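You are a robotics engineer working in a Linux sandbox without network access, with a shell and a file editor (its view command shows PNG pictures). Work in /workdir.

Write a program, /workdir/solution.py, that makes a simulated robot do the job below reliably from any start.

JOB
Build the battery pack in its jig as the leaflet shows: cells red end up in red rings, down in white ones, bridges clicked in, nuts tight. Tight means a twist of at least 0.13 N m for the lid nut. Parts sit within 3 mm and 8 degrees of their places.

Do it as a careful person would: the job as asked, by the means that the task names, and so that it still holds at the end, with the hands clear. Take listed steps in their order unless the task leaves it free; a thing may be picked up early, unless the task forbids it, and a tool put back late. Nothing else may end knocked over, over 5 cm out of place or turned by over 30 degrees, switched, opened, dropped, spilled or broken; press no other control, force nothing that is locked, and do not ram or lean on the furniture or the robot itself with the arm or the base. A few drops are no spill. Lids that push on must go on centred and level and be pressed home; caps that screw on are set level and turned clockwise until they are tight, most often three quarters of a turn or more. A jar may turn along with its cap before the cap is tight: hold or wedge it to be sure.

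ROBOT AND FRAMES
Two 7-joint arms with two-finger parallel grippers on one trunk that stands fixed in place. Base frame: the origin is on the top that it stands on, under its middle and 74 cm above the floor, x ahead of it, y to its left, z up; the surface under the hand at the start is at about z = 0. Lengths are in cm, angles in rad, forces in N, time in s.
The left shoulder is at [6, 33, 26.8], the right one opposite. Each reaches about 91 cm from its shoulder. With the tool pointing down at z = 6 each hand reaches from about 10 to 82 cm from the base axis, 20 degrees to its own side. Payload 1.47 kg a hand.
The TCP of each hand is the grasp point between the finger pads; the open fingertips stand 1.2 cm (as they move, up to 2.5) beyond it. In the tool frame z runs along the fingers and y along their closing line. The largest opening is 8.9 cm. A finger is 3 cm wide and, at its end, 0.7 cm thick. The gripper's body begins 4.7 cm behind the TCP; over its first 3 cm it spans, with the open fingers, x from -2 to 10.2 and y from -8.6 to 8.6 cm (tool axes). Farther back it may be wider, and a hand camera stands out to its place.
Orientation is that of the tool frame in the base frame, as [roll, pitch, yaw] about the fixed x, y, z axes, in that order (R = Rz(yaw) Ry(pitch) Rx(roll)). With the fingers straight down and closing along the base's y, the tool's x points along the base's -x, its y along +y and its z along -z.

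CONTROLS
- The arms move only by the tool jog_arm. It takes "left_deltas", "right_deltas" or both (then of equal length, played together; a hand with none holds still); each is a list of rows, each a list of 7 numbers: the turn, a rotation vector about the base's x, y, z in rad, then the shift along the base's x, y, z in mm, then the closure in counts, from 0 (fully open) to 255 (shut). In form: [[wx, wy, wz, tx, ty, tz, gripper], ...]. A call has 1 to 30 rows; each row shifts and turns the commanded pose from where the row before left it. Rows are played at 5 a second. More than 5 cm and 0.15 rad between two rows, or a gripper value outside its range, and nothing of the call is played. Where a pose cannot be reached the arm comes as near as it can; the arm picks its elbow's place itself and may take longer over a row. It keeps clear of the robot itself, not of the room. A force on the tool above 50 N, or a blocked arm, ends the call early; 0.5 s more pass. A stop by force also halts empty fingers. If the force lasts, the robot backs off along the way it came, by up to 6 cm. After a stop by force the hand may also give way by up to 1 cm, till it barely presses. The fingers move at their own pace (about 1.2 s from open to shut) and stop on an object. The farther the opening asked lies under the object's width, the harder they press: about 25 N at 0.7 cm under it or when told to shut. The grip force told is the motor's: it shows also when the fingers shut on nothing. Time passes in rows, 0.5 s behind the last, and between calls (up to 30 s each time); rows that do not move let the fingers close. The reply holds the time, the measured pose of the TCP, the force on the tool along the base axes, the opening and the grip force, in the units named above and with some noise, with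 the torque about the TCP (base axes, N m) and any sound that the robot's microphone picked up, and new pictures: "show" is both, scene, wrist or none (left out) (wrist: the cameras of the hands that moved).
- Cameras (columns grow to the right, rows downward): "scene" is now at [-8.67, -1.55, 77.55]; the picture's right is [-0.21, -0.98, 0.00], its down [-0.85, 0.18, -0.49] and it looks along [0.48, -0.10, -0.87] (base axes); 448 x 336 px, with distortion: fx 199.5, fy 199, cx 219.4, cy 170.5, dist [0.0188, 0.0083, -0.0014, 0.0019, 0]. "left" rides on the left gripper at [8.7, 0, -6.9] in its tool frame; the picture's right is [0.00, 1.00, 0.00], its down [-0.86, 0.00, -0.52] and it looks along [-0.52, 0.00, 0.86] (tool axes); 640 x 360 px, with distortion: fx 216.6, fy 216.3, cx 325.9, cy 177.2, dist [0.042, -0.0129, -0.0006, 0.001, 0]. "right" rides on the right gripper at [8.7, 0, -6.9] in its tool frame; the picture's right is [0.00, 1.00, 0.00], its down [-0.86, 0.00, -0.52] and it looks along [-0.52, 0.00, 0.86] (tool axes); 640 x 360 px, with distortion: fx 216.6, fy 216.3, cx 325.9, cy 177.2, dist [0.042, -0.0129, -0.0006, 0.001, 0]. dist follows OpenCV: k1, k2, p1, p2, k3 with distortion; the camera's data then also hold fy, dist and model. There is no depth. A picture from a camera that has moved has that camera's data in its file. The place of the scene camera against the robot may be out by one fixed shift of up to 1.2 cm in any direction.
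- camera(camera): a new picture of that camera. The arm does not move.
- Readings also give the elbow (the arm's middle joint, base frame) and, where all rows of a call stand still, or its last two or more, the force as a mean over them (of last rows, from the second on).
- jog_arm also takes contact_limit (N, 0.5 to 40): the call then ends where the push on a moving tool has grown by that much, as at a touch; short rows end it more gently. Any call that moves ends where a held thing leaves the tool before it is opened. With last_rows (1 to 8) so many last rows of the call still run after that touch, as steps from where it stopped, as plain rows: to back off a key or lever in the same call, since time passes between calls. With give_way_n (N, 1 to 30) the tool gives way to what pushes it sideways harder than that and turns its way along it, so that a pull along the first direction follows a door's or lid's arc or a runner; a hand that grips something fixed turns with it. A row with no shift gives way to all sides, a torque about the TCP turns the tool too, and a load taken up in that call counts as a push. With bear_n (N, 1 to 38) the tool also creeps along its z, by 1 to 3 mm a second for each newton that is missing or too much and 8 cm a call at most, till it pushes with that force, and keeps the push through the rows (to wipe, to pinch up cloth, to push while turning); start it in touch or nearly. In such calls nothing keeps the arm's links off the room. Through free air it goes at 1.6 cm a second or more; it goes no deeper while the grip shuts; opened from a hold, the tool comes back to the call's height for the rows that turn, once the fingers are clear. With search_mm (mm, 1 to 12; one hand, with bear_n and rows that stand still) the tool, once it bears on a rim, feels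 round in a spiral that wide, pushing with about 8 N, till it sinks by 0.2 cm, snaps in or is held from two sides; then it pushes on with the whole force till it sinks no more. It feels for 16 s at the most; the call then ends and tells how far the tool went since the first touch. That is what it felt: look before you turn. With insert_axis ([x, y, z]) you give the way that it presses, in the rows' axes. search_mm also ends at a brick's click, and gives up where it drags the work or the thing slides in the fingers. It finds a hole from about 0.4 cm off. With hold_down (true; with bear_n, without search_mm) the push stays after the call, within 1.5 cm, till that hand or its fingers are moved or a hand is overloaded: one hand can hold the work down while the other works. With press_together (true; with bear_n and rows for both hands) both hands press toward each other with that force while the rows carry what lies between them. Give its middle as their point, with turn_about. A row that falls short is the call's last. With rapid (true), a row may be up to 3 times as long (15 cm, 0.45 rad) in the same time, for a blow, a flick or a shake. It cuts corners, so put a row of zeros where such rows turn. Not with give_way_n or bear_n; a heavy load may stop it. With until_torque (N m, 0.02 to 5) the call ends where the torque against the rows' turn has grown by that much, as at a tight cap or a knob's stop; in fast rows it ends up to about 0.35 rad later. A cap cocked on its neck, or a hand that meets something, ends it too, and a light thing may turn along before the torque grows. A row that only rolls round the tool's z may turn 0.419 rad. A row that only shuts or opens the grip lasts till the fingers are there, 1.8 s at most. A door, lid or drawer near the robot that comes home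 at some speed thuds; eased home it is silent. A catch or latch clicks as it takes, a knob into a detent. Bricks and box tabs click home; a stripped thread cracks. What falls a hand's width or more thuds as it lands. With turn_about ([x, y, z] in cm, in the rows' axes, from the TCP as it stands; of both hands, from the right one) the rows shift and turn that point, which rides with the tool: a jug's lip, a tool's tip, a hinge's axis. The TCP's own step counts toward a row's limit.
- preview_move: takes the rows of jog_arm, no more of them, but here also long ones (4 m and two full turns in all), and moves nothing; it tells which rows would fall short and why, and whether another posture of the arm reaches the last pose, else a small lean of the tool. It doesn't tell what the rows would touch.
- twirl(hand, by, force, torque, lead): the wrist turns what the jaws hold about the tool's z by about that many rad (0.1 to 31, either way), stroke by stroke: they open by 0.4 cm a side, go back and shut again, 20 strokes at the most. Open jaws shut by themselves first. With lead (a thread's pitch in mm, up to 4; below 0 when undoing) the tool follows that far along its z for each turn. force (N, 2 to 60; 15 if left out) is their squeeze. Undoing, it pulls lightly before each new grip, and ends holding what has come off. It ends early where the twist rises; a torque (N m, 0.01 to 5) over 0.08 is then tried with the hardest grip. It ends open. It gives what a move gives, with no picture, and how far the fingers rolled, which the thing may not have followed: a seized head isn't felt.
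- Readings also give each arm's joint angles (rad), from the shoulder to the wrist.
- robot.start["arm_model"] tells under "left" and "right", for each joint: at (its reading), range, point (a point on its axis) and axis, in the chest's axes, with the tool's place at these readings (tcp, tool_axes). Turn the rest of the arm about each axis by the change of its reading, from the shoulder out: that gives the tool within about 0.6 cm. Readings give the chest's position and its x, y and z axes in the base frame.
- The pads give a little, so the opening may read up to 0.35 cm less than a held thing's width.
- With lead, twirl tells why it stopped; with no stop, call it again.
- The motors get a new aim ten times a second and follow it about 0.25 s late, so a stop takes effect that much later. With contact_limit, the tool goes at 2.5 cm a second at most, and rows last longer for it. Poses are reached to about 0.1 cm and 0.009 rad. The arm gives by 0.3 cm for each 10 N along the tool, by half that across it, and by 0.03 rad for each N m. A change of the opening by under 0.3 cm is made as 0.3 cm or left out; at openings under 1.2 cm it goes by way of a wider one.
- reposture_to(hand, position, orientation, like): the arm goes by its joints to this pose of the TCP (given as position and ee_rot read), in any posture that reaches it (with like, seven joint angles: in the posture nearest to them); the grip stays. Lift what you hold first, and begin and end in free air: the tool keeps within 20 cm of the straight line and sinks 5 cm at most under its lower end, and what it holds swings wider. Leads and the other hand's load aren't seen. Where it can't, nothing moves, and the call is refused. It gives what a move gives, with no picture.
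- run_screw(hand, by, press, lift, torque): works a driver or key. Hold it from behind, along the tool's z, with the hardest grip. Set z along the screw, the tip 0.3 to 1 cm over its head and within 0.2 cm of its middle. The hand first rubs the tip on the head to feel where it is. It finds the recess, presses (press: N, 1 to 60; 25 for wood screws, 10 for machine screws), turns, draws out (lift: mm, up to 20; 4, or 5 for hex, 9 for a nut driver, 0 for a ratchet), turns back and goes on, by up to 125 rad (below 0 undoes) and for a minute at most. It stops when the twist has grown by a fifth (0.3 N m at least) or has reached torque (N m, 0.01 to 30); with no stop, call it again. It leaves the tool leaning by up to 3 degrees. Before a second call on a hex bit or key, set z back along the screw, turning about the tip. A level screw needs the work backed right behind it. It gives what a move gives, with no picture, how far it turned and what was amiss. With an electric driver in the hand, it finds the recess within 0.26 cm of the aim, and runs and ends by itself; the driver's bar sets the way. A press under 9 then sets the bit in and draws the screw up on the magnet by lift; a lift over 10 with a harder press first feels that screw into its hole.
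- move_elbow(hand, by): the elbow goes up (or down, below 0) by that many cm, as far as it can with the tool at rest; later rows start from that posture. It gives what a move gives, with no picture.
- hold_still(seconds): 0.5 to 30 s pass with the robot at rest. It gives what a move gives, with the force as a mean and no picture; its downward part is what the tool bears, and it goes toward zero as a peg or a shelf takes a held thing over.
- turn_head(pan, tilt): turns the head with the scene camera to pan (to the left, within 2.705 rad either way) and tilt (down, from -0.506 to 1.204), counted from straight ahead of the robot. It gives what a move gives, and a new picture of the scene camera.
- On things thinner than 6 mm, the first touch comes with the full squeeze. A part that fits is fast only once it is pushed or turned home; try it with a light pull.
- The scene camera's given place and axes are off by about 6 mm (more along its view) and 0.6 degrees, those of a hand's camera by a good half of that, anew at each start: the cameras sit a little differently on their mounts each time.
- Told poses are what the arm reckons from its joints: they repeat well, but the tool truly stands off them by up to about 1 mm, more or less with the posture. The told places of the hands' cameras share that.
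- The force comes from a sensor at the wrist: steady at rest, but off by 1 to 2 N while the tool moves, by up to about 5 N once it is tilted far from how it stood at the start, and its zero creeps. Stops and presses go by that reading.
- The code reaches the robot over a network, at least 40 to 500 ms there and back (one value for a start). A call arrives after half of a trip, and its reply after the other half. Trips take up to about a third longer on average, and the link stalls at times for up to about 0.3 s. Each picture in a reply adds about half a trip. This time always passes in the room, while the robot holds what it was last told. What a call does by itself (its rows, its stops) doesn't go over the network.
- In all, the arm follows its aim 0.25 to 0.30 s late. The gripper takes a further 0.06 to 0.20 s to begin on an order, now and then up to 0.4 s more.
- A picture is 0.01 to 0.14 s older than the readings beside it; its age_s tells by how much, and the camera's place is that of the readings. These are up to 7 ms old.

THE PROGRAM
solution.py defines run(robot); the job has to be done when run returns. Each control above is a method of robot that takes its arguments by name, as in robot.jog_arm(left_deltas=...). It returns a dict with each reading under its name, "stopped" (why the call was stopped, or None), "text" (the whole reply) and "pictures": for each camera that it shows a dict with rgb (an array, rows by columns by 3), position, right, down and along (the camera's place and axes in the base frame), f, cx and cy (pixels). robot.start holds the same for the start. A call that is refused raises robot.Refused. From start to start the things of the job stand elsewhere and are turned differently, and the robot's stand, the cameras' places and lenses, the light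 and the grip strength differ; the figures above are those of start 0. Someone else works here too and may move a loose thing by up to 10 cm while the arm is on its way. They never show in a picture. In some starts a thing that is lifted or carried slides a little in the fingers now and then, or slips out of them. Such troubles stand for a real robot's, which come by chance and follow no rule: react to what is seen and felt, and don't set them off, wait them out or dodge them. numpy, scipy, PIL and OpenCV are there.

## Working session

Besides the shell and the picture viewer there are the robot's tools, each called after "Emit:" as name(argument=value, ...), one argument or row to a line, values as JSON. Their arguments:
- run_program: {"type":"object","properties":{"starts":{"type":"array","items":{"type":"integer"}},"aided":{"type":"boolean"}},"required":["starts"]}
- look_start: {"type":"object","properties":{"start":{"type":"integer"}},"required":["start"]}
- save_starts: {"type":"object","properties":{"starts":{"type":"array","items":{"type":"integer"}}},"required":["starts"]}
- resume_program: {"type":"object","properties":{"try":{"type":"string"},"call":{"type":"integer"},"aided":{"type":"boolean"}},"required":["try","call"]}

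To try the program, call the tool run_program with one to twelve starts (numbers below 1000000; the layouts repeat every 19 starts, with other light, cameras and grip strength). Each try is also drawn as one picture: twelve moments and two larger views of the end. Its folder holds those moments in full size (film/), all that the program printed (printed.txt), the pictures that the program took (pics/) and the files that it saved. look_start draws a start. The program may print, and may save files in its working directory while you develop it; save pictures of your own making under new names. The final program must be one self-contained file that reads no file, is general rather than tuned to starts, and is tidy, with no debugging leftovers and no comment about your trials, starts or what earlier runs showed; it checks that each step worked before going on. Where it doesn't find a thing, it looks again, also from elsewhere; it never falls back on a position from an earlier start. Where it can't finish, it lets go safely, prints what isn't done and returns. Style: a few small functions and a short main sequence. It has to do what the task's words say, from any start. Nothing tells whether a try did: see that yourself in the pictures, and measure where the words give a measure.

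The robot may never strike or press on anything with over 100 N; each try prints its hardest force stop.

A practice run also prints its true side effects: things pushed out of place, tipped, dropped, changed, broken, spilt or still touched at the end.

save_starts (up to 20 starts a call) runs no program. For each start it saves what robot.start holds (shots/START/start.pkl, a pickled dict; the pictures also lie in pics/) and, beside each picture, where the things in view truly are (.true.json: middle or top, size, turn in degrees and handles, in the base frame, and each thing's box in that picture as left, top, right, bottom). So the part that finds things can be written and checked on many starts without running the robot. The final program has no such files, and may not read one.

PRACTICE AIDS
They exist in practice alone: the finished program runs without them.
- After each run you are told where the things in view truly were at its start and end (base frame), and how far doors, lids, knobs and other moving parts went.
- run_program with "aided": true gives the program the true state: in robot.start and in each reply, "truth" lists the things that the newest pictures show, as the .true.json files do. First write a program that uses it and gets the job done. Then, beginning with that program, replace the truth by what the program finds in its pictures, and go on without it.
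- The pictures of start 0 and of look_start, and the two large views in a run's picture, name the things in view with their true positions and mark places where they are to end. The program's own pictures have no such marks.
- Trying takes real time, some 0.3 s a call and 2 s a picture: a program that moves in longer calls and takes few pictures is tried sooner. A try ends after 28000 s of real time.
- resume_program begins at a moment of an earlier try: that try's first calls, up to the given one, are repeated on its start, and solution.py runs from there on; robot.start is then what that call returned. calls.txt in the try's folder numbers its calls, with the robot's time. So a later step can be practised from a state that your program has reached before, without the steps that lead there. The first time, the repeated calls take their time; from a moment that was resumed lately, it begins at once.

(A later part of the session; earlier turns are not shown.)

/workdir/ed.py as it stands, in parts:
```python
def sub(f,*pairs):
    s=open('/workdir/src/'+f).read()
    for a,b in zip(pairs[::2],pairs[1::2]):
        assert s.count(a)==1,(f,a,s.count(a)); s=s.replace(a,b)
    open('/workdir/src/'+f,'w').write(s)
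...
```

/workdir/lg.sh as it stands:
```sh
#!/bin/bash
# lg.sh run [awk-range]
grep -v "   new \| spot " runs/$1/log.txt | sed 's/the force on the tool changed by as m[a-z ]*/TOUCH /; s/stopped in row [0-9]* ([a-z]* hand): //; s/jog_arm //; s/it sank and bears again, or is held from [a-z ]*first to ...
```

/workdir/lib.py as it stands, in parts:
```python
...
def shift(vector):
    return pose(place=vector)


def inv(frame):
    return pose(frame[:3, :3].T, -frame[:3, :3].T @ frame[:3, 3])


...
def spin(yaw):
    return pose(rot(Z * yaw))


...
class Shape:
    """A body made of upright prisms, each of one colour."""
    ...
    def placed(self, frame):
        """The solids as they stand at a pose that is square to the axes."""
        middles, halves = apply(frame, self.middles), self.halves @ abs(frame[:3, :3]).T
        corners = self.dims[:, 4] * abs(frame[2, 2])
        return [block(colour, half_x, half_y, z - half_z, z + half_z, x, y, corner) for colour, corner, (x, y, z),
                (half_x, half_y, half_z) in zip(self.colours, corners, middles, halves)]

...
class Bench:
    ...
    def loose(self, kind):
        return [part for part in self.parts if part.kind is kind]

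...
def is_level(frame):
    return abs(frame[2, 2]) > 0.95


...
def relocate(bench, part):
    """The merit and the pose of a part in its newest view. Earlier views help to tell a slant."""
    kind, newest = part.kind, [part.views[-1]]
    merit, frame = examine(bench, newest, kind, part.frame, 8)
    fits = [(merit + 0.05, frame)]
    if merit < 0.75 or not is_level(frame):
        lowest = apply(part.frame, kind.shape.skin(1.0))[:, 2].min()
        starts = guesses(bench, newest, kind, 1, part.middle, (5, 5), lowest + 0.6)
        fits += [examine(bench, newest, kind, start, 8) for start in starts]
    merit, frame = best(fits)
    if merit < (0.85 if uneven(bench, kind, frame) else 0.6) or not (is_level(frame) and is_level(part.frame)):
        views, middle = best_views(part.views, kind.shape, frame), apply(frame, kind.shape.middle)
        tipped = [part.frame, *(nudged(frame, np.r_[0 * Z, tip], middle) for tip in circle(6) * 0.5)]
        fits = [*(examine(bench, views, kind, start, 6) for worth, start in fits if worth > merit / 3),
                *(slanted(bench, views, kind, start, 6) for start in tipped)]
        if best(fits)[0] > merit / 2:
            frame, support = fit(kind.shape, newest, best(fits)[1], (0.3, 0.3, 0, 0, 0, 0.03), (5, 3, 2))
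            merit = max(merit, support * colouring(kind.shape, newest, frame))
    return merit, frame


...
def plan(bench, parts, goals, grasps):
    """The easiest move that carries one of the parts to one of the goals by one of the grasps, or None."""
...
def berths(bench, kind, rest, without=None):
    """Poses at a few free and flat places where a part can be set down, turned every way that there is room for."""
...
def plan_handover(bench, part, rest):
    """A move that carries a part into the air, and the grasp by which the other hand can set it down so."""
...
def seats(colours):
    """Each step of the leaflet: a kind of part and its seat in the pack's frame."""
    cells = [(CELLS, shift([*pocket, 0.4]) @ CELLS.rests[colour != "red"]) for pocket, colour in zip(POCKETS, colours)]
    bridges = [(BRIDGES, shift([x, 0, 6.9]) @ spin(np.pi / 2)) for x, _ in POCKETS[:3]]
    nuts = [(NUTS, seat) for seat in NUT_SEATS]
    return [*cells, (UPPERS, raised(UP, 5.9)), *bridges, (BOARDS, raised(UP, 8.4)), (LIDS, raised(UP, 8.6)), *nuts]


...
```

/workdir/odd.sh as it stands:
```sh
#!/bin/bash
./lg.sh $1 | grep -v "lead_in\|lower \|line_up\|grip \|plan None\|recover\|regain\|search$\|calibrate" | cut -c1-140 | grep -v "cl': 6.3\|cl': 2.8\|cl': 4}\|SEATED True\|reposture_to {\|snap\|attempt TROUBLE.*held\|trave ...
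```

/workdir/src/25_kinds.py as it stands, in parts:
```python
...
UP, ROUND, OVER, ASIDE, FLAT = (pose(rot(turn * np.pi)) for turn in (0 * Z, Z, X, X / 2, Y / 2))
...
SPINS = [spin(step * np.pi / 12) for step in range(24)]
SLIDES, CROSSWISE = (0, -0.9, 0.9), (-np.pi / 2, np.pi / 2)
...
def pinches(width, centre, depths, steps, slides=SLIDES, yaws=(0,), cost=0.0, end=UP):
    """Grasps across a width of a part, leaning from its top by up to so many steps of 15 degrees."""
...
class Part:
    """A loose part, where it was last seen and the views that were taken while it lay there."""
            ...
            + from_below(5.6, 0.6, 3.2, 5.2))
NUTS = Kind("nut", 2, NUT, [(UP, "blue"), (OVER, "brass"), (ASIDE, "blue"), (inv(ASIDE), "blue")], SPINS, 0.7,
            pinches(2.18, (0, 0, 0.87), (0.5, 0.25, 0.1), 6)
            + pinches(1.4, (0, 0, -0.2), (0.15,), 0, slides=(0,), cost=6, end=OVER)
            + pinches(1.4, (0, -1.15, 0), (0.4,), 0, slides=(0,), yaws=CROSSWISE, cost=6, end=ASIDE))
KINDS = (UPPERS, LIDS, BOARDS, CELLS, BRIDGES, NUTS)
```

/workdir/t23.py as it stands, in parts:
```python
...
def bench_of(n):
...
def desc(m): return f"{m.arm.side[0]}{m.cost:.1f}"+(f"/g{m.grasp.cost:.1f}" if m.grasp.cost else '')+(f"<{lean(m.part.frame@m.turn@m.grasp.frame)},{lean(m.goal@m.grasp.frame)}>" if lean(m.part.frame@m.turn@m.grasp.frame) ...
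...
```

```bash
cd /workdir && for s in 150 149 142 148; do echo "== $s"; ./odd.sh 022_start$s | cut -c1-170 | head -24; done
```

```text
== 150
 129.2 #38 inspect [-0.01 0.05 0. ] [0.03 0.52 0. ] cell [31.98 -9.55 16.76] t179 y-90.0 err [ 0.08 -0.05 -0.04] t1
 145.8 #44 refresh False [0.01 1.58] cell [32.96 7.48 4.05] t0 y0.2 err [ 0.16 -0.02 -0.05] t0 y-90.0
 164.8 #51 inspect [-0.02 0.11 -0. ] [-0.04 -0.36 -0. ] cell [ 31.99 -12.11 16.72] t0 y-89.8 err [ 0.19 -0.01 0.02]
 197.7 #64 inspect [-0.02 -0.07 -0. ] [0.11 0.16 0. ] cell [35.49 -6.84 16.76] t180 y165.1 err [-0.01 0.06 -0.04] t
 214.5 #70 left {'bear_n': 9, 'search_mm': 5} SANK: [-0.33, 0.06, -1.29] [35.22 -6.92 7.55] F [0. 0.6 1.4] w 1.85
 267.7 #91 inspect [-0.02 -0.08 -0. ] [ 0.01 0.24 -0. ] cell [ 35.51 -12.07 16.75] t180 y90.1 err [ 0.11 -0.07 -0.0
 296.8 #102 inspect [-0.12 -0.13 -0. ] [ 0.03 0.05 -0.05] upper holder [26.83 -9.37 14.91] t0 y90.1 err [0.13 0.03 0
 368.9 #133 plan_handover left cost 14.2 g8.7 w4.96 lean 15,86 yaw 23,-9 from [ 19.35 -30.36 0.7 ]
 391.7 #139 left {} the held thing left the tool; the comman [ 19.36 -30.33 3.9 ] F [-0.4 1. 1.5] w 0.0
 393.6 #140 attempt TROUBLE the fingers missed the bridge
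 425.6 #148 unseated 0.03 0.03
 425.6 #148 plan_handover right cost 12.9 g7.1 w4.96 lean 27,82 yaw 20,18 from [ 19.81 -32.01 0.88]
 455.1 #152 plan_handover right cost 14.7 g9.2 w4.96 lean 30,82 yaw 20,18 from [ 19.69 -32.07 0.7 ]
 471.6 #157 hand_over
 477.3 #158 inspect [-0.09 -0.05 -0.01] [ 0.1 -0.38 -0.24] bridge [44.05 0.63 27.06] t82 y-179.4 err [-0.05 -0.07 -0
 527.8 #176 inspect [-0.02 0.04 -0. ] [0. 0.31 0.05] bridge [ 33.74 -12.11 14.19] t0 y-179.8 err [ 0.14 -0.01 -0.01]
 558.7 #189 inspect [ 0.03 -0.1 0. ] [ 0.03 -0.12 -0.14] board [26.86 -9.6 14.62] t0 y-90.0 err [ 0.16 -0. 0.02] t0 
 593.9 #202 right {'cl': 6} TOUCH [ 43.44 -32.45 4. ] F [-1.1 -0.8 1.8] w 6.73
 593.9 #202 attempt TROUBLE TOUCH ; the commanded pose now lies on the row's line, as far along as the tool got
 622.2 #209 unseated 0.2 0.02
 647.6 #216 inspect [-0.02 0.05 -0. ] [0.08 0.22 0.02] lid [26.71 -9.63 14.32] t0 y-90.4 err [ 0.01 -0.03 0.02] t0 
 673.5 #227 inspect [-0.01 -0.02 -0. ] [0. 0.2 0. ] nut [33.66 -4.36 14.11] t0 y134.9 err [-0.04 -0.16 -0.09] t3 y60
 745.9 #236 right twirl {} None fingers rolled: 13.998 [33.47 -4.27 13.64] F [ 0.3 -0.5 -0.3] w 3.27
 789.1 #254 inspect [-0.01 0.09 -0. ] [ 0.01 0.12 -0. ] nut [ 33.57 -14.95 14.12] t0 y165.2 err [-0.03 -0.05 0.02] 
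== 149
 266.2 #80 inspect [-0.03 -0.02 0.01] [ 0.09 -0.65 -0.05] cell [30.36 5.63 16.78] t1 y90.6 err [ 0.06 0.03 -0.02] t
 297.3 #90 inspect [-0.02 -0.01 0. ] [-0.03 0.64 0. ] cell [30.37 3.11 16.69] t179 y89.5 err [ 0.07 0.11 -0.01] t179
 311.7 #95 plan right cost 2.0 g0.0 w6.05 lean 6,0 yaw 9,-90 from [15.82 11.34 1.98]
 317.5 #96 refresh True [0.09 0. ] upper holder [15.83 11.25 1.97] t6 y8.7 err [ 0.03 0.05 -0.03] t7 y-171.0
 330.1 #100 inspect [-0.03 0. -0. ] [ 0.03 0.34 -0.02] upper holder [21.63 5.64 14.91] t0 y89.9 err [0.03 0.04 0.01
 390.8 #117 right {'bear_n': 9, 'search_mm': 5} None the right tool went since the first touch: [-0.34, -0.1, -0.27] [28.39 8.19 10.76] F [ 
 429.9 #130 inspect [-0.01 -0.09 -0. ] [-0.02 1.17 0.04] bridge [28.55 5.64 14.21] t1 y-179.6 err [0.15 0.14 0.01] 
 458.5 #136 left {'bear_n': 9, 'search_mm': 5} None the left tool went since the first touch: [0.29, -0.03, -0.29] [28.95 5.54 10.94] F [-5.
 465.0 #139 plan_handover left cost 8.4 g5.4 w4.96 lean 0,45 yaw 19,113 from [ 14.92 -13.84 0.7 ]
 476.6 #140 refresh True [0.13 0.01] bridge [ 14.84 -13.75 0.7 ] t90 y109.5 err [0.14 0.15 0. ] t90 y19.0
 490.9 #144 hand_over
 496.1 #145 inspect [-0.07 0.09 0.07] [-0.05 -0.56 0.17] bridge [44.35 -0.5 27.52] t45 y-156.9 err [ 0.05 0.1 -0.18
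 553.6 #164 inspect [0.01 0.04 0. ] [ 0.01 -0.2 0.06] bridge [28.53 3.09 14.15] t0 y-179.4 err [ 0.03 0.09 -0.05] t
 568.9 #171 plan right cost 1.5 g0.0 w1.4 lean 8,0 yaw -91,-90 from [ 29.45 -16.59 2.77]
 574.6 #172 refresh True [0.1 0.01] board [ 29.41 -16.68 2.77] t8 y-90.2 err [ 0.11 0.02 -0.03] t8 y-90.0
 594.8 #179 inspect [-0.05 -0.04 -0. ] [ 0.02 -0.44 -0.15] board [21.6 5.58 14.56] t1 y-89.6 err [ 0. 0.08 -0.04] t0
 615.9 #186 right {'cl': 6} TOUCH [ 36.73 -11.42 4. ] F [ 0.4 -0.9 1.2] w 6.68
 615.9 #186 attempt TROUBLE TOUCH ; the commanded pose now lies on the row's line, as far along as the tool got
 652.5 #194 unseated 0.24 0.02
 712.8 #216 inspect [-0. 0.18 -0. ] [ 0.03 -0.01 -0. ] nut [28.83 10.83 14.13] t0 y-90.2 err [ 0.13 0.03 -0.07] t4 
 787.4 #227 right twirl {} None fingers rolled: 13.998 [28.55 10.79 13.95] F [ 0.5 -0.6 -0.1] w 3.23
 884.4 #246 right twirl {} None fingers rolled: 13.998 [28.59 0.33 13.77] F [0.3 0. 0.5] w 3.23
 888.0 #248 tighten
 945.7 #254 right twirl {} the twist at the wrist rose to the torque asked for fingers rolled: 10.315 [28.56 0.34 13.74] F [ 0.2 -0.9 0.2] w
== 142
 77.1 #16 refresh False [0.04 1.56] cell [27.71 12.48 4.05] t0 y-0.7 err [-0.09 -0.02 -0.05] t0 y-90.0
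 100.3 #24 inspect [-0.02 -0.09 -0. ] [-0.1 -0.36 -0. ] cell [26.67 -1.98 16.81] t1 y-149.6 err [-0.03 -0.08 0.01] 
 128.5 #35 inspect [-0.01 -0.09 0. ] [ 0.06 -0.07 0. ] cell [26.5 -4.68 16.74] t180 y-89.7 err [-0.1 -0.18 0.04] t1
 157.2 #45 inspect [-0.02 -0.15 -0. ] [-0.12 -0.4 -0. ] cell [26.52 -7.2 16.77] t1 y-89.5 err [-0.18 -0. -0.03] t0 
 175.0 #51 refresh False [0.05 1.54] cell [22.11 7.94 4.05] t180 y-0.7 err [-0.19 -0.06 -0.05] t180 y-90.0
 210.6 #66 plan left cost 3.5 g0.3 w1.8 lean 16,15 yaw -75,-90 from [ 7.49 17.97 3.3 ]
 258.8 #83 inspect [0. 0.1 0. ] [ 0.02 -0.61 0. ] cell [30.05 -7.21 16.65] t179 y90.4 err [-0.15 -0.21 -0.05] t180 
 290.9 #97 inspect [0.01 0.15 0. ] [0.09 0.01 0.13] upper holder [21.33 -4.64 14.98] t0 y90.2 err [-0.17 -0.14 -0.02
 325.4 #111 inspect [-0.01 -0.02 0. ] [-0.04 0.23 0.11] bridge [28.39 -2.08 14.2 ] t0 y-0.3 err [ 0.09 -0.18 -0. ] 
 352.4 #117 left {'bear_n': 9, 'search_mm': 5} None the left tool went since the first touch: [0.08, 0.03, 0.01] [28.64 -2.19 10.77] F [-2.3
 405.6 #137 inspect [-0.01 0.06 0. ] [0. 0.22 0.02] bridge [28.47 -4.75 14.16] t1 y-179.8 err [ 0.07 -0.05 -0.04] t
 421.4 #146 plan right cost 10.3 g4.3 w4.96 lean 30,30 yaw 107,90 from [ 1.36 -20.47 0.7 ]
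 455.7 #156 travel TROUBLE reposture_to was refused: it found no way there; nothing moved
 455.7 #156 set_down TROUBLE reposture_to was refused: it found no way there; nothing moved
 455.7 #156 attempt TROUBLE reposture_to was refused: it found no way there; nothing moved
 459.6 #159 travel TROUBLE reposture_to was refused: it found no way there; nothing moved
 459.6 #159 set_down TROUBLE reposture_to was refused: it found no way there; nothing moved
 495.3 #173 inspect [-0.02 -0.02 -0. ] [ 0. -0.36 -0.01] bridge [28.45 -7.27 14.13] t0 y-179.6 err [-0.05 0.03 -0.0
 507.5 #179 plan left cost 2.7 g0.0 w1.4 lean 12,0 yaw -101,90 from [ 26.89 -23.64 2.82]
 523.7 #183 refresh True [0.26 0.08] board [ 26.62 -23.81 2.74] t17 y78.8 err [-0.18 -0.11 0.04] t15 y79.0
 548.6 #191 inspect [-0.04 -0.17 -0. ] [ 0.05 0.16 -0.1 ] board [21.41 -4.74 14.55] t0 y-89.8 err [-0.19 -0.04 -0.05
 578.8 #202 inspect [0.13 0.16 0. ] [ 0.03 -0.02 0.14] lid [21.27 -4.65 14.29] t0 y-89.5 err [-0.13 -0.05 -0.11] t0
 681.7 #226 left twirl {} None fingers rolled: 13.998 [28.54 0.67 13.82] F [-0.9 -0.1 0.4] w 3.25
 684.8 #228 plan left cost 11.1 g4.1 w2.18 lean 19,45 yaw -157,90 from [40.93 -7.08 1.28]
== 148
 92.1 #20 inspect [-0.01 0.07 -0. ] [ 0.13 -0.2 0. ] cell [31.87 -7.12 16.71] t0 y-150.1 err [-0.03 -0.12 0.01] t1 
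 122.0 #31 inspect [-0. 0.01 -0. ] [-0.07 0.17 0. ] cell [31.76 -9.56 16.73] t180 y-90.0 err [ 0.06 -0.26 0.03] t179 
 151.6 #43 inspect [-0. -0.12 0. ] [ 0.15 -0.08 0. ] cell [ 31.73 -12.29 16.72] t0 y-89.6 err [ 0.03 -0.09 0.02] t1
 184.7 #56 inspect [ 0.01 0.16 -0. ] [-0.04 -0.16 -0. ] cell [35.21 -7.08 16.73] t180 y165.4 err [-0.09 -0.08 0.03]
 217.1 #68 inspect [-0.02 0.13 0. ] [-0.09 -0.22 -0. ] cell [35.11 -9.65 16.73] t0 y90.5 err [ 0.01 -0.05 -0.07] t1
 235.4 #76 refresh False [0.11 1.55] cell [32.83 2.87 4.05] t180 y-0.4 err [ 0.03 -0.13 -0.05] t180 y-90.0
 254.7 #82 inspect [-0.02 -0. 0. ] [0. 0.69 0. ] cell [ 35.38 -12.25 16.78] t179 y90.1 err [-0.02 -0.05 -0.02] t180 
 283.2 #92 inspect [ 0.03 0.09 -0. ] [ 0.08 -0.01 0.02] upper holder [26.55 -9.67 15.05] t0 y90.0 err [-0.05 -0.07 
 313.4 #103 inspect [-0.01 0.13 0. ] [0.02 0.49 0.2 ] bridge [33.54 -7.14 14.21] t1 y179.9 err [ 0.14 -0.14 0.01] t0 
 343.9 #112 left {'bear_n': 9, 'search_mm': 5} None the left tool went since the first touch: [0.65, 0.61, -0.01] [34.22 -6.28 11.17] F [-4.
 347.2 #114 inspect [-0. -0.01 0. ] [-0. 0.09 0.1 ] bridge [33.53 -7.07 14.27] t0 y-179.7 err [ 0.13 -0.17 -0.03] t
 374.6 #120 left {'bear_n': 9, 'search_mm': 5} None the left tool went since the first touch: [-0.01, 0.6, -0.14] [33.59 -6.36 11.06] F [ 0.
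 393.4 #122 left {'bear_n': 12, 'search_mm': 5} None the left tool went since the first touch: [0.16, -0.35, 0.02] [33.82 -7. 10.93] F [-2.4
 399.5 #125 attempt TROUBLE a bridge did not click in
 416.4 #129 press_in
 431.1 #135 press_in True
 448.2 #143 inspect [-0.03 0.2 0. ] [ 0.03 -0.34 0.09] bridge [33.54 -9.94 14.14] t0 y179.7 err [ 0.04 -0.14 -0.06] 
 495.0 #161 inspect [-0.03 0.16 0.01] [ 0.05 -0.15 0.15] bridge [ 33.61 -12.16 14.19] t0 y-0.1 err [-0.09 0.04 -0.0
 525.6 #170 right {'bear_n': 9, 'search_mm': 5} None the right tool went since the first touch: [-0.97, -0.02, -0.03] [ 33.01 -12.13 11.49] 
 529.0 #172 inspect [-0.03 0. 0.01] [ 0.01 -0.06 0.01] bridge [ 33.6 -12.11 14.27] t0 y0.2 err [-0. 0.09 -0.03] t1 
 565.9 #186 inspect [-0.01 -0.03 0. ] [-0.01 0.02 0.23] board [26.56 -9.4 14.57] t0 y-89.7 err [-0.04 -0. -0.03] t0
 726.8 #233 right twirl {} None fingers rolled: 13.998 [33.66 -4.24 13.87] F [0.3 0.3 0.1] w 3.24
 730.0 #235 plan right cost 6.7 g2.3 w2.18 lean 7,30 yaw 179,-150 from [46.29 -9.68 1.04]
 740.5 #237 refresh True [0.18 0.03] nut [46.35 -9.53 0.95] t37 y-2.2 err [-0.05 0.07 0.05] t37 y64.0
```

```bash
cd /workdir && for r in runs/02[0-2]_*; do awk -v R=${r#runs/} '/ inspect /{k=($0~/\] bridge/); if(k){e=$0; sub(/.*err /,"",e); sub(/\].*/,"]",e); y=$0; sub(/ err.*/,"",y); sub(/.* y/,"",y)}} / plan (left|right)/{s=substr($4,1,1); g=$8" "$10} /line_up pack/&&k{printf "\n%s %s %s y%s e%s", R,s,g,y,e} / lower /&&k{printf " L%s",$4} /since the first/&&k{q=$0; sub(/.*first touch: /,"",q); sub(/\].*/,"]",q); printf " S%s",q} /snap/&&k{printf " snap"} /SEATED/{k=0}' $r/log.txt; done | sed 's/  */ /g; s/_start/ /' > /tmp/br.txt; wc -l /tmp/br.txt; grep -c "S\[" /tmp/br.txt; grep "S\[" /tmp/br.txt | cut -c1-130; ./lg.sh 022_start150 | grep -A1 "#201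 \|#200 \|#209 SEA\|#21[01] ref" | cut -c1-150; ./lg.sh 022_start149 | grep "#18[3-6] \|#19[4-7] " | cut -c1-150
```

```text
89 /tmp/br.txt
20
020 1014 l w1.4 5,15 y-0.1 e[-0.2 -0.05 -0.06] L0.40 L0.35 S[-0.25, 0.44, -0.27] snap
020 1015 l w1.4 15,15 y179.7 e[ 0.11 -0.08 0.18] L0.54 L0.47 S[0.19, 0.04, -0.01] snap
020 1017 l w1.4 0,0 y0.0 e[-0.08 0.02 0.07] L0.46 L0.45 S[-0.41, -0.41, -0.12] snap
020 104 l w4.96 0,0 y-0.1 e[ 0.06 -0.23 -0.02] L0.40 L0.41 S[0.37, 0.27, -0.23] snap
020 110 l w1.4 0,0 y-179.9 e[ 0.17 -0.23 -0.03] L0.40 L0.40 S[0.19, 0.19, -0.35] snap
020 98 l w1.4 10,0 y0.1 e[ 0.25 0.16 -0.09] L0.39 L0.37 S[0.08, 0.1, -0.32] snap
020 98 r w1.4 0,0 y0.0 e[ 0.05 -0.04 0. ] L1.40 L1.40 S[-0.03, -0.53, -0.5]
021 1039 l w1.4 0,0 y-179.3 e[ 0.05 -0.07 -0.01] L0.51 L0.51 S[-0.15, 0.76, -0.15]
021 122 l w1.4 0,0 y-179.2 e[ 0.1 -0.19 -0.06] L0.42 L0.40 S[0.15, 0.17, -0.36] snap
021 124 l w1.4 0,0 y-179.7 e[ 0.1 -0.04 -0. ] L0.41 L0.39 S[-0.38, 0.06, -0.26] snap
022 133 l w1.4 0,0 y-179.6 e[-0.12 0.08 -0.04] L0.40 L0.38 S[-0.38, 0.25, -0.3] snap
022 135 l w4.96 0,0 y-179.8 e[0.02 0.13 0.02] L0.39 L0.38 S[-0.94, 0.27, 0.02]
022 135 l w4.96 0,0 y-179.9 e[ 0.06 0.14 -0.08] L0.70 L0.72 S[0.0, 0.2, -0.59] snap
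022 136 l w1.4 10,0 y-0.0 e[ 0.13 0.09 -0.01] L0.45 L0.45 S[0.07, 0.36, -0.3] snap
022 142 l w4.96 0,0 y-0.3 e[ 0.09 -0.18 -0. ] L0.41 L0.37 S[0.08, 0.03, 0.01] snap
022 148 l w1.4 0,0 y179.9 e[ 0.14 -0.14 0.01] L0.40 L0.39 S[0.65, 0.61, -0.01]
022 148 l w1.4 0,0 y-179.7 e[ 0.13 -0.17 -0.03] L0.41 L0.37 S[-0.01, 0.6, -0.14] S[0.16, -0.35, 0.02]
022 148 r w1.4 15,15 y-0.1 e[-0.09 0.04 -0.01] L0.41 L0.40 S[-0.97, -0.02, -0.03]
022 149 r w4.96 0,0 y0.4 e[-0.07 -0.02 0.04] L0.42 L0.42 S[-0.34, -0.1, -0.27] snap
022 149 l w1.4 0,0 y-179.6 e[0.15 0.14 0.01] L0.39 L0.38 S[0.29, -0.03, -0.29] snap
 622.2 #209 SEATED False 0.2 0.02 lid [33.72 -9.62 10.1 ] t0 y-90.1 err [-6.88 18.38 8.6 ] t0 y-77.0
 622.2 #209 search
--
 634.2 #210 refresh True [0.04 0. ] [0.9, 0.9, 0.86, 0.86] lid [ 40.55 -28.07 1.5 ] t0 y-76.7 err [-0.05 -0.07 0. ] t0 y-77.0
 639.9 #212 grip 5.61
 607.0 #184 SEATED True 0.75 0.81 board [28.63 5.56 10.3 ] t0 y-89.8 err [ 0.03 0.06 -0. ] t0 y-90.0
 607.0 #184 plan right cost 1.6 g0.0 w5.6 lean 0,0 yaw -90,-90 from [ 36.65 -11.41 1.5 ]
 611.8 #185 refresh True [0.05 0. ] [0.65, 0.75, 0.86, 0.86] lid [ 36.6 -11.42 1.5 ] t0 y-89.9 err [0.1 0.08 0. ] t0 y-90.0
 615.9 #186 right {'cl': 6} TOUCH [ 36.73 -11.42 4. ] F [ 0.4 -0.9 1.2] w 6.68
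 615.9 #186 attempt TROUBLE TOUCH ; the commanded pose now lies on the row's line, as far along as the tool got
 615.9 #186 recover
 652.5 #194 SEATED False 0.24 0.02 lid [28.63 5.56 10.1 ] t0 y-89.8 err [-7.27 14.06 8.6 ] t0 y-90.0
 652.5 #194 search
 652.5 #194 plan right cost 2.1 g0.0 w5.6 lean 0,0 yaw 90,90 from [36.02 -8.49 1.5 ]
 664.8 #195 refresh True [0.06 0. ] [0.83, 0.8, 0.81, 0.79] lid [36.03 -8.42 1.5 ] t0 y-89.9 err [0.13 0.08 0. ] t0 y-90.0
```

```bash
cd /workdir && cat > /tmp/e.py <<'EOF'
from ed import *
sub('25_kinds.py','''(ASIDE, "blue"), (inv(ASIDE), "blue")], SPINS, 0.7,''','''(FLAT, "blue"), (inv(FLAT), "blue")], SPINS, 0.7,''',
'''            + pinches(1.4, (0, -1.15, 0), (0.4,), 0, slides=(0,), yaws=CROSSWISE, cost=6, end=ASIDE))''',
'''            + pinches(1.4, (1.15, 0, 0), (0.4,), 0, slides=(0,), yaws=(0, np.pi), cost=6, end=FLAT)
            + pinches(1.29, (-0.65, 0, 0), (0.4,), 0, yaws=CROSSWISE, cost=9, end=FLAT)
            + pinches(2.18, (0, 0, -0.87), (0.2, -0.1), 2, cost=9, end=OVER))''')
EOF
PYTHONPATH=. python3 /tmp/e.py && ./build.sh && time OMP_NUM_THREADS=1 timeout 560 python3 t58.py 10 41 51 64 66 79 82 93 101 117 118 119 133 134 147 153 158 174 176 183 196 201 208 215 217 218 220 249 260 268 274 275; cat > /tmp/a.py <<'EOF'
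import sys; sys.path.insert(0,'/workdir')
from t23 import *
b=bench_of(4); S=seats(['red','white']*3)
for kind,seat in S[:12]: b.parts.remove(b.loose(kind)[0]); b.stack=Shape(*b.stack.solids,*kind.shape.placed(seat))
for r in (1,2,3):
  for yaw in (0,1,2.5):
    p=Part(NUTS,shift((25,-22,.8))@spin(yaw)@NUTS.rests[r]); b.parts.append(p); t=time.time()
    m=plan(b,[p],berths(b,NUTS,NUTS.rests[0],p),NUTS.grasps); h,g=plan_handover(b,p,NUTS.rests[0]); print(r,yaw,m and desc(m),h and (desc(h),h.grasp.width),round(time.time()-t)); b.parts.pop()
EOF
OMP_NUM_THREADS=1 python3 /tmp/a.py
```

```text
Counter({('nut', 'ok'): 26, ('nut', 'NONE'): 6})
41 nut NONE [9.5, 1.2, 1.1] 90 41 [30.0, -19.0]
66 nut NONE [-5.0, 5.7, 1.1] 90 140 [39.0, -5.0]
117 nut NONE [-12.6, 1.7, 1.1] 90 -18 [30.0, 3.0]
118 nut NONE [0.2, 3.8, 2.0] 90 20 [37.0, 5.0]
133 nut NONE [5.1, 4.6, 1.1] 79 15 [33.0, -10.0]
183 nut NONE [-4.2, 4.4, 0.6] 180 40 [38.0, 5.0]
1 0 None ('l12.0/g6.0<0,90>', 1.4) 6
1 1 None ('l12.0/g6.0<0,90>', 1.4) 3
1 2.5 None ('l12.0/g6.0<0,90>', 1.4) 4
2 0 None ('l11.4/g6.0<0,45>', 1.4) 18
2 1 None ('l11.4/g6.0<0,45>', 1.4) 15
2 2.5 None ('l11.2/g6.0<0,45>', 1.4) 14
3 0 None ('l11.2/g6.0<0,45>', 1.4) 12
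3 1 None ('l11.2/g6.0<0,45>', 1.4) 10
3 2.5 None ('l11.4/g6.0<0,45>', 1.4) 16
real	0m49.326s
user	1m24.955s
sys	0m5.863s
```

```bash
cd /workdir; head -c 700 t53.py; (OMP_NUM_THREADS=1 timeout 550 python3 t50.py 2>&1 | cut -c1-200 | tail -22)
```

```text
"""t53 glob: spot() on the recorded survey views"""
from off import *
import glob,re,sys,time
def go(d):
    run=d[5:]; ns=sorted(int(re.search(r'v(\d+)\.',f)[1]) for f in glob.glob(d+'/v*.pkl'))
    S=[pickle.load(open(f'{d}/v{n}.pkl','rb')) for n in ns[:60]]; mounts={s['side']:s['mount'] for s in S}
    st,b,_=state(run,ns[7]); b.parts=[]; views=[]; T={}
    for n,s in list(zip(ns,S))[1:7]:
        v=state(run,n)[2]; v.camera=v.told@mounts[s['side']]; views.append(v)
        for t in s['truth'] or []:
            if t['name'] in NAMES.values(): T[t['name'],tuple(np.round(np.array(t['centre'])/2))]=t
    t0=time.time(); spot(b,views); out=[]
    for p in b.parts:
        t=min((t for t in T1 real 15s robot 279s calr:Rw1t14 call:Rw1t17 call:Rw1t10 brTr:Rw1t18 brTr:Rw1t10
0 real 16s robot 262s calr:Rw0t14 call:Rw1t10 [RELAY bridge 4.4]
2 real 20s robot 331s calr:Rw0t14 calr:Rw1t10 call:Rw1t17 call:Rw1t10 [HAND cell 10.3] taker [] 0 ceTr:Rw1t17 liPr:Rw1t10
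3 real 31s robot 351s calr:Rw0t14 calr:Rw1t10 call:Rw0t17 call:Rw0t10 [HAND cell 10.8] taker [] 0 ceTr:Rw0t17 [RELAY bridge 6.8] brTr:Rw0t19 [RELAY nut 3.9]
5 real 13s robot 251s calr:Rw0t14 call:Rw1t10
4 real 30s robot 344s call:w1t18 call:Rw2t10 ceTr:Rw0t19 upTr:Rw0t10 [RELAY bridge 7.5] brTl:Rw1t22 [RELAY bridge 4.2] boTl:Rw1t10 [RELAY nut 3.4]
6 real 15s robot 287s calr:Rw1t14 call:Rw1t10 [RELAY bridge 5.9] liTr:Rw1t18
7 real 14s robot 254s call:w1t18 call:Rw2t10
9 real 24s robot 371s calr:Rw1t14 calr:Rw1t10 call:Rw0t17 call:Rw0t10 ceTr:Rw0t20 upTr:Rw0t10 [RELAY bridge 9.2] brTr:Rw2t10 brPr:Rw2t10 boTl:Rw1t20 [RELAY nut 10.8]
8 real 29s robot 313s calr:Rw1t14 call:Rw0t17 call:Rw0t10 [RELAY bridge 6.6] brTr:Rw1t19 [RELAY nut 4.6]
11 real 18s robot 303s calr:Rw2t14 calr:Rw1t10 call:Rw0t17 call:Rw2t10 ceTr:Rw1t19 upTr:Rw0t10 brTl:Rw1t21
10 real 25s robot 330s calr:Rw2t14 calr:Rw1t10 call:Rw0t17 call:Rw0t10 [RELAY bridge 10.6] brTr:Rw4t21 [RELAY bridge 9.3] brTl:Rw1t10
12 real 19s robot 291s calr:Rw1t14 calr:Rw1t10 call:Rw1t17 call:Rw1t10 [RELAY bridge 7.5] liTr:Rw0t14
13 real 15s robot 286s calr:Rw1t14 call:Rw1t10 brTl:Rw2t10 boTr:Rw1t18
14 real 9s robot 261s calr:Rw1t14 call:Rw1t10 liTr:Rw1t18
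15 real 18s robot 319s calr:Rw1t14 call:Rw1t17 call:Rw1t10 brTr:Rw1t19 [RELAY nut 3.6] [RELAY nut 6.9]
16 real 26s robot 327s call:w1t18 call:Rw0t10 brTl:Rw2t20 [HAND bridge 9.4] brTl:Rw2t11 taker [] 0 brTr:Rw0t16
17 real 19s robot 308s calr:Rw1t14 call:Rw1t17 call:Rw1t10 [HAND bridge 14.1] taker [] 0 brTr:Rw0t17 [RELAY nut 3.5]
18 real 17s robot 302s calr:Rw1t14 call:Rw2t17 call:Rw2t10 [RELAY bridge 3.9] [HAND bridge 5.7] taker [] 0 brTr:Rw1t16
```

```bash
cd /workdir && tail -n 6 t53.py; time OMP_NUM_THREADS=1 timeout 550 python3 t53.py runs/022_* runs/021_* 2>&1 | cut -c1-200 | tail -30
```

```text
        t=min((t for t in T.values() if t['name']==NAMES[p.kind]),key=lambda t:norm(p.middle-t['centre'])); e=norm(p.middle-t['centre']); tl=np.degrees(angle(p.frame[:3,2],Z))
        if e>.6 or abs(tl-t['tilt'])>20: out.append(f"{p.kind.name} e{e:.1f} t{tl:.0f}/{t['tilt']}")
    print(run,f'{time.time()-t0:.0f}s','missing',[k.name for k in KINDS if b.missing(k)],*out,flush=True)
if __name__=='__main__':
    from multiprocessing import Pool
    Pool(2).map(go,sorted(sum((glob.glob('runs/'+g) for g in sys.argv[1:]),[])),1)
real	0m1.024s
user	0m0.893s
sys	0m0.128s
```

```bash
cd /workdir && time OMP_NUM_THREADS=1 timeout 550 python3 t53.py '022_*' '021_*' 2>&1 | cut -c1-200 | tail -30
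```

```text
021_start1031 29s missing [] bridge e0.1 t39/0
021_start1032 30s missing []
021_start1039 29s missing []
021_start1040 29s missing []
021_start115 26s missing []
021_start117 26s missing []
021_start118 26s missing []
021_start122 25s missing []
021_start124 22s missing []
021_start125 22s missing []
021_start131 25s missing []
021_start132 26s missing []
022_start1050 23s missing []
022_start1046 26s missing [] lid e0.4 t180/0
022_start1056 21s missing [] upper holder e1.1 t0/0 board e1.3 t180/0 nut e0.5 t90/0
022_start1051 22s missing []
022_start1058 22s missing []
022_start133 24s missing []
022_start135 25s missing []
022_start136 28s missing []
022_start142 29s missing [] cell e3.8 t90/0
022_start148 25s missing []
022_start149 25s missing []
022_start150 24s missing []
real	5m7.799s
user	9m24.403s
sys	0m12.873s
```

```bash
cd /workdir && cat > /tmp/e.py <<'EOF'
from ed import *
sub('60_finding.py','    if merit < 0.75 or not is_level(frame):\n        lowest','    if merit < 0.75 or frame[2, 2] < 0.95:\n        lowest')
EOF
PYTHONPATH=. python3 /tmp/e.py && ./build.sh dev && rm -rf src_023 && cp -r src src_023; python3 -m pyflakes lib.py 2>/dev/null | head
```

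```text
(no output)
```

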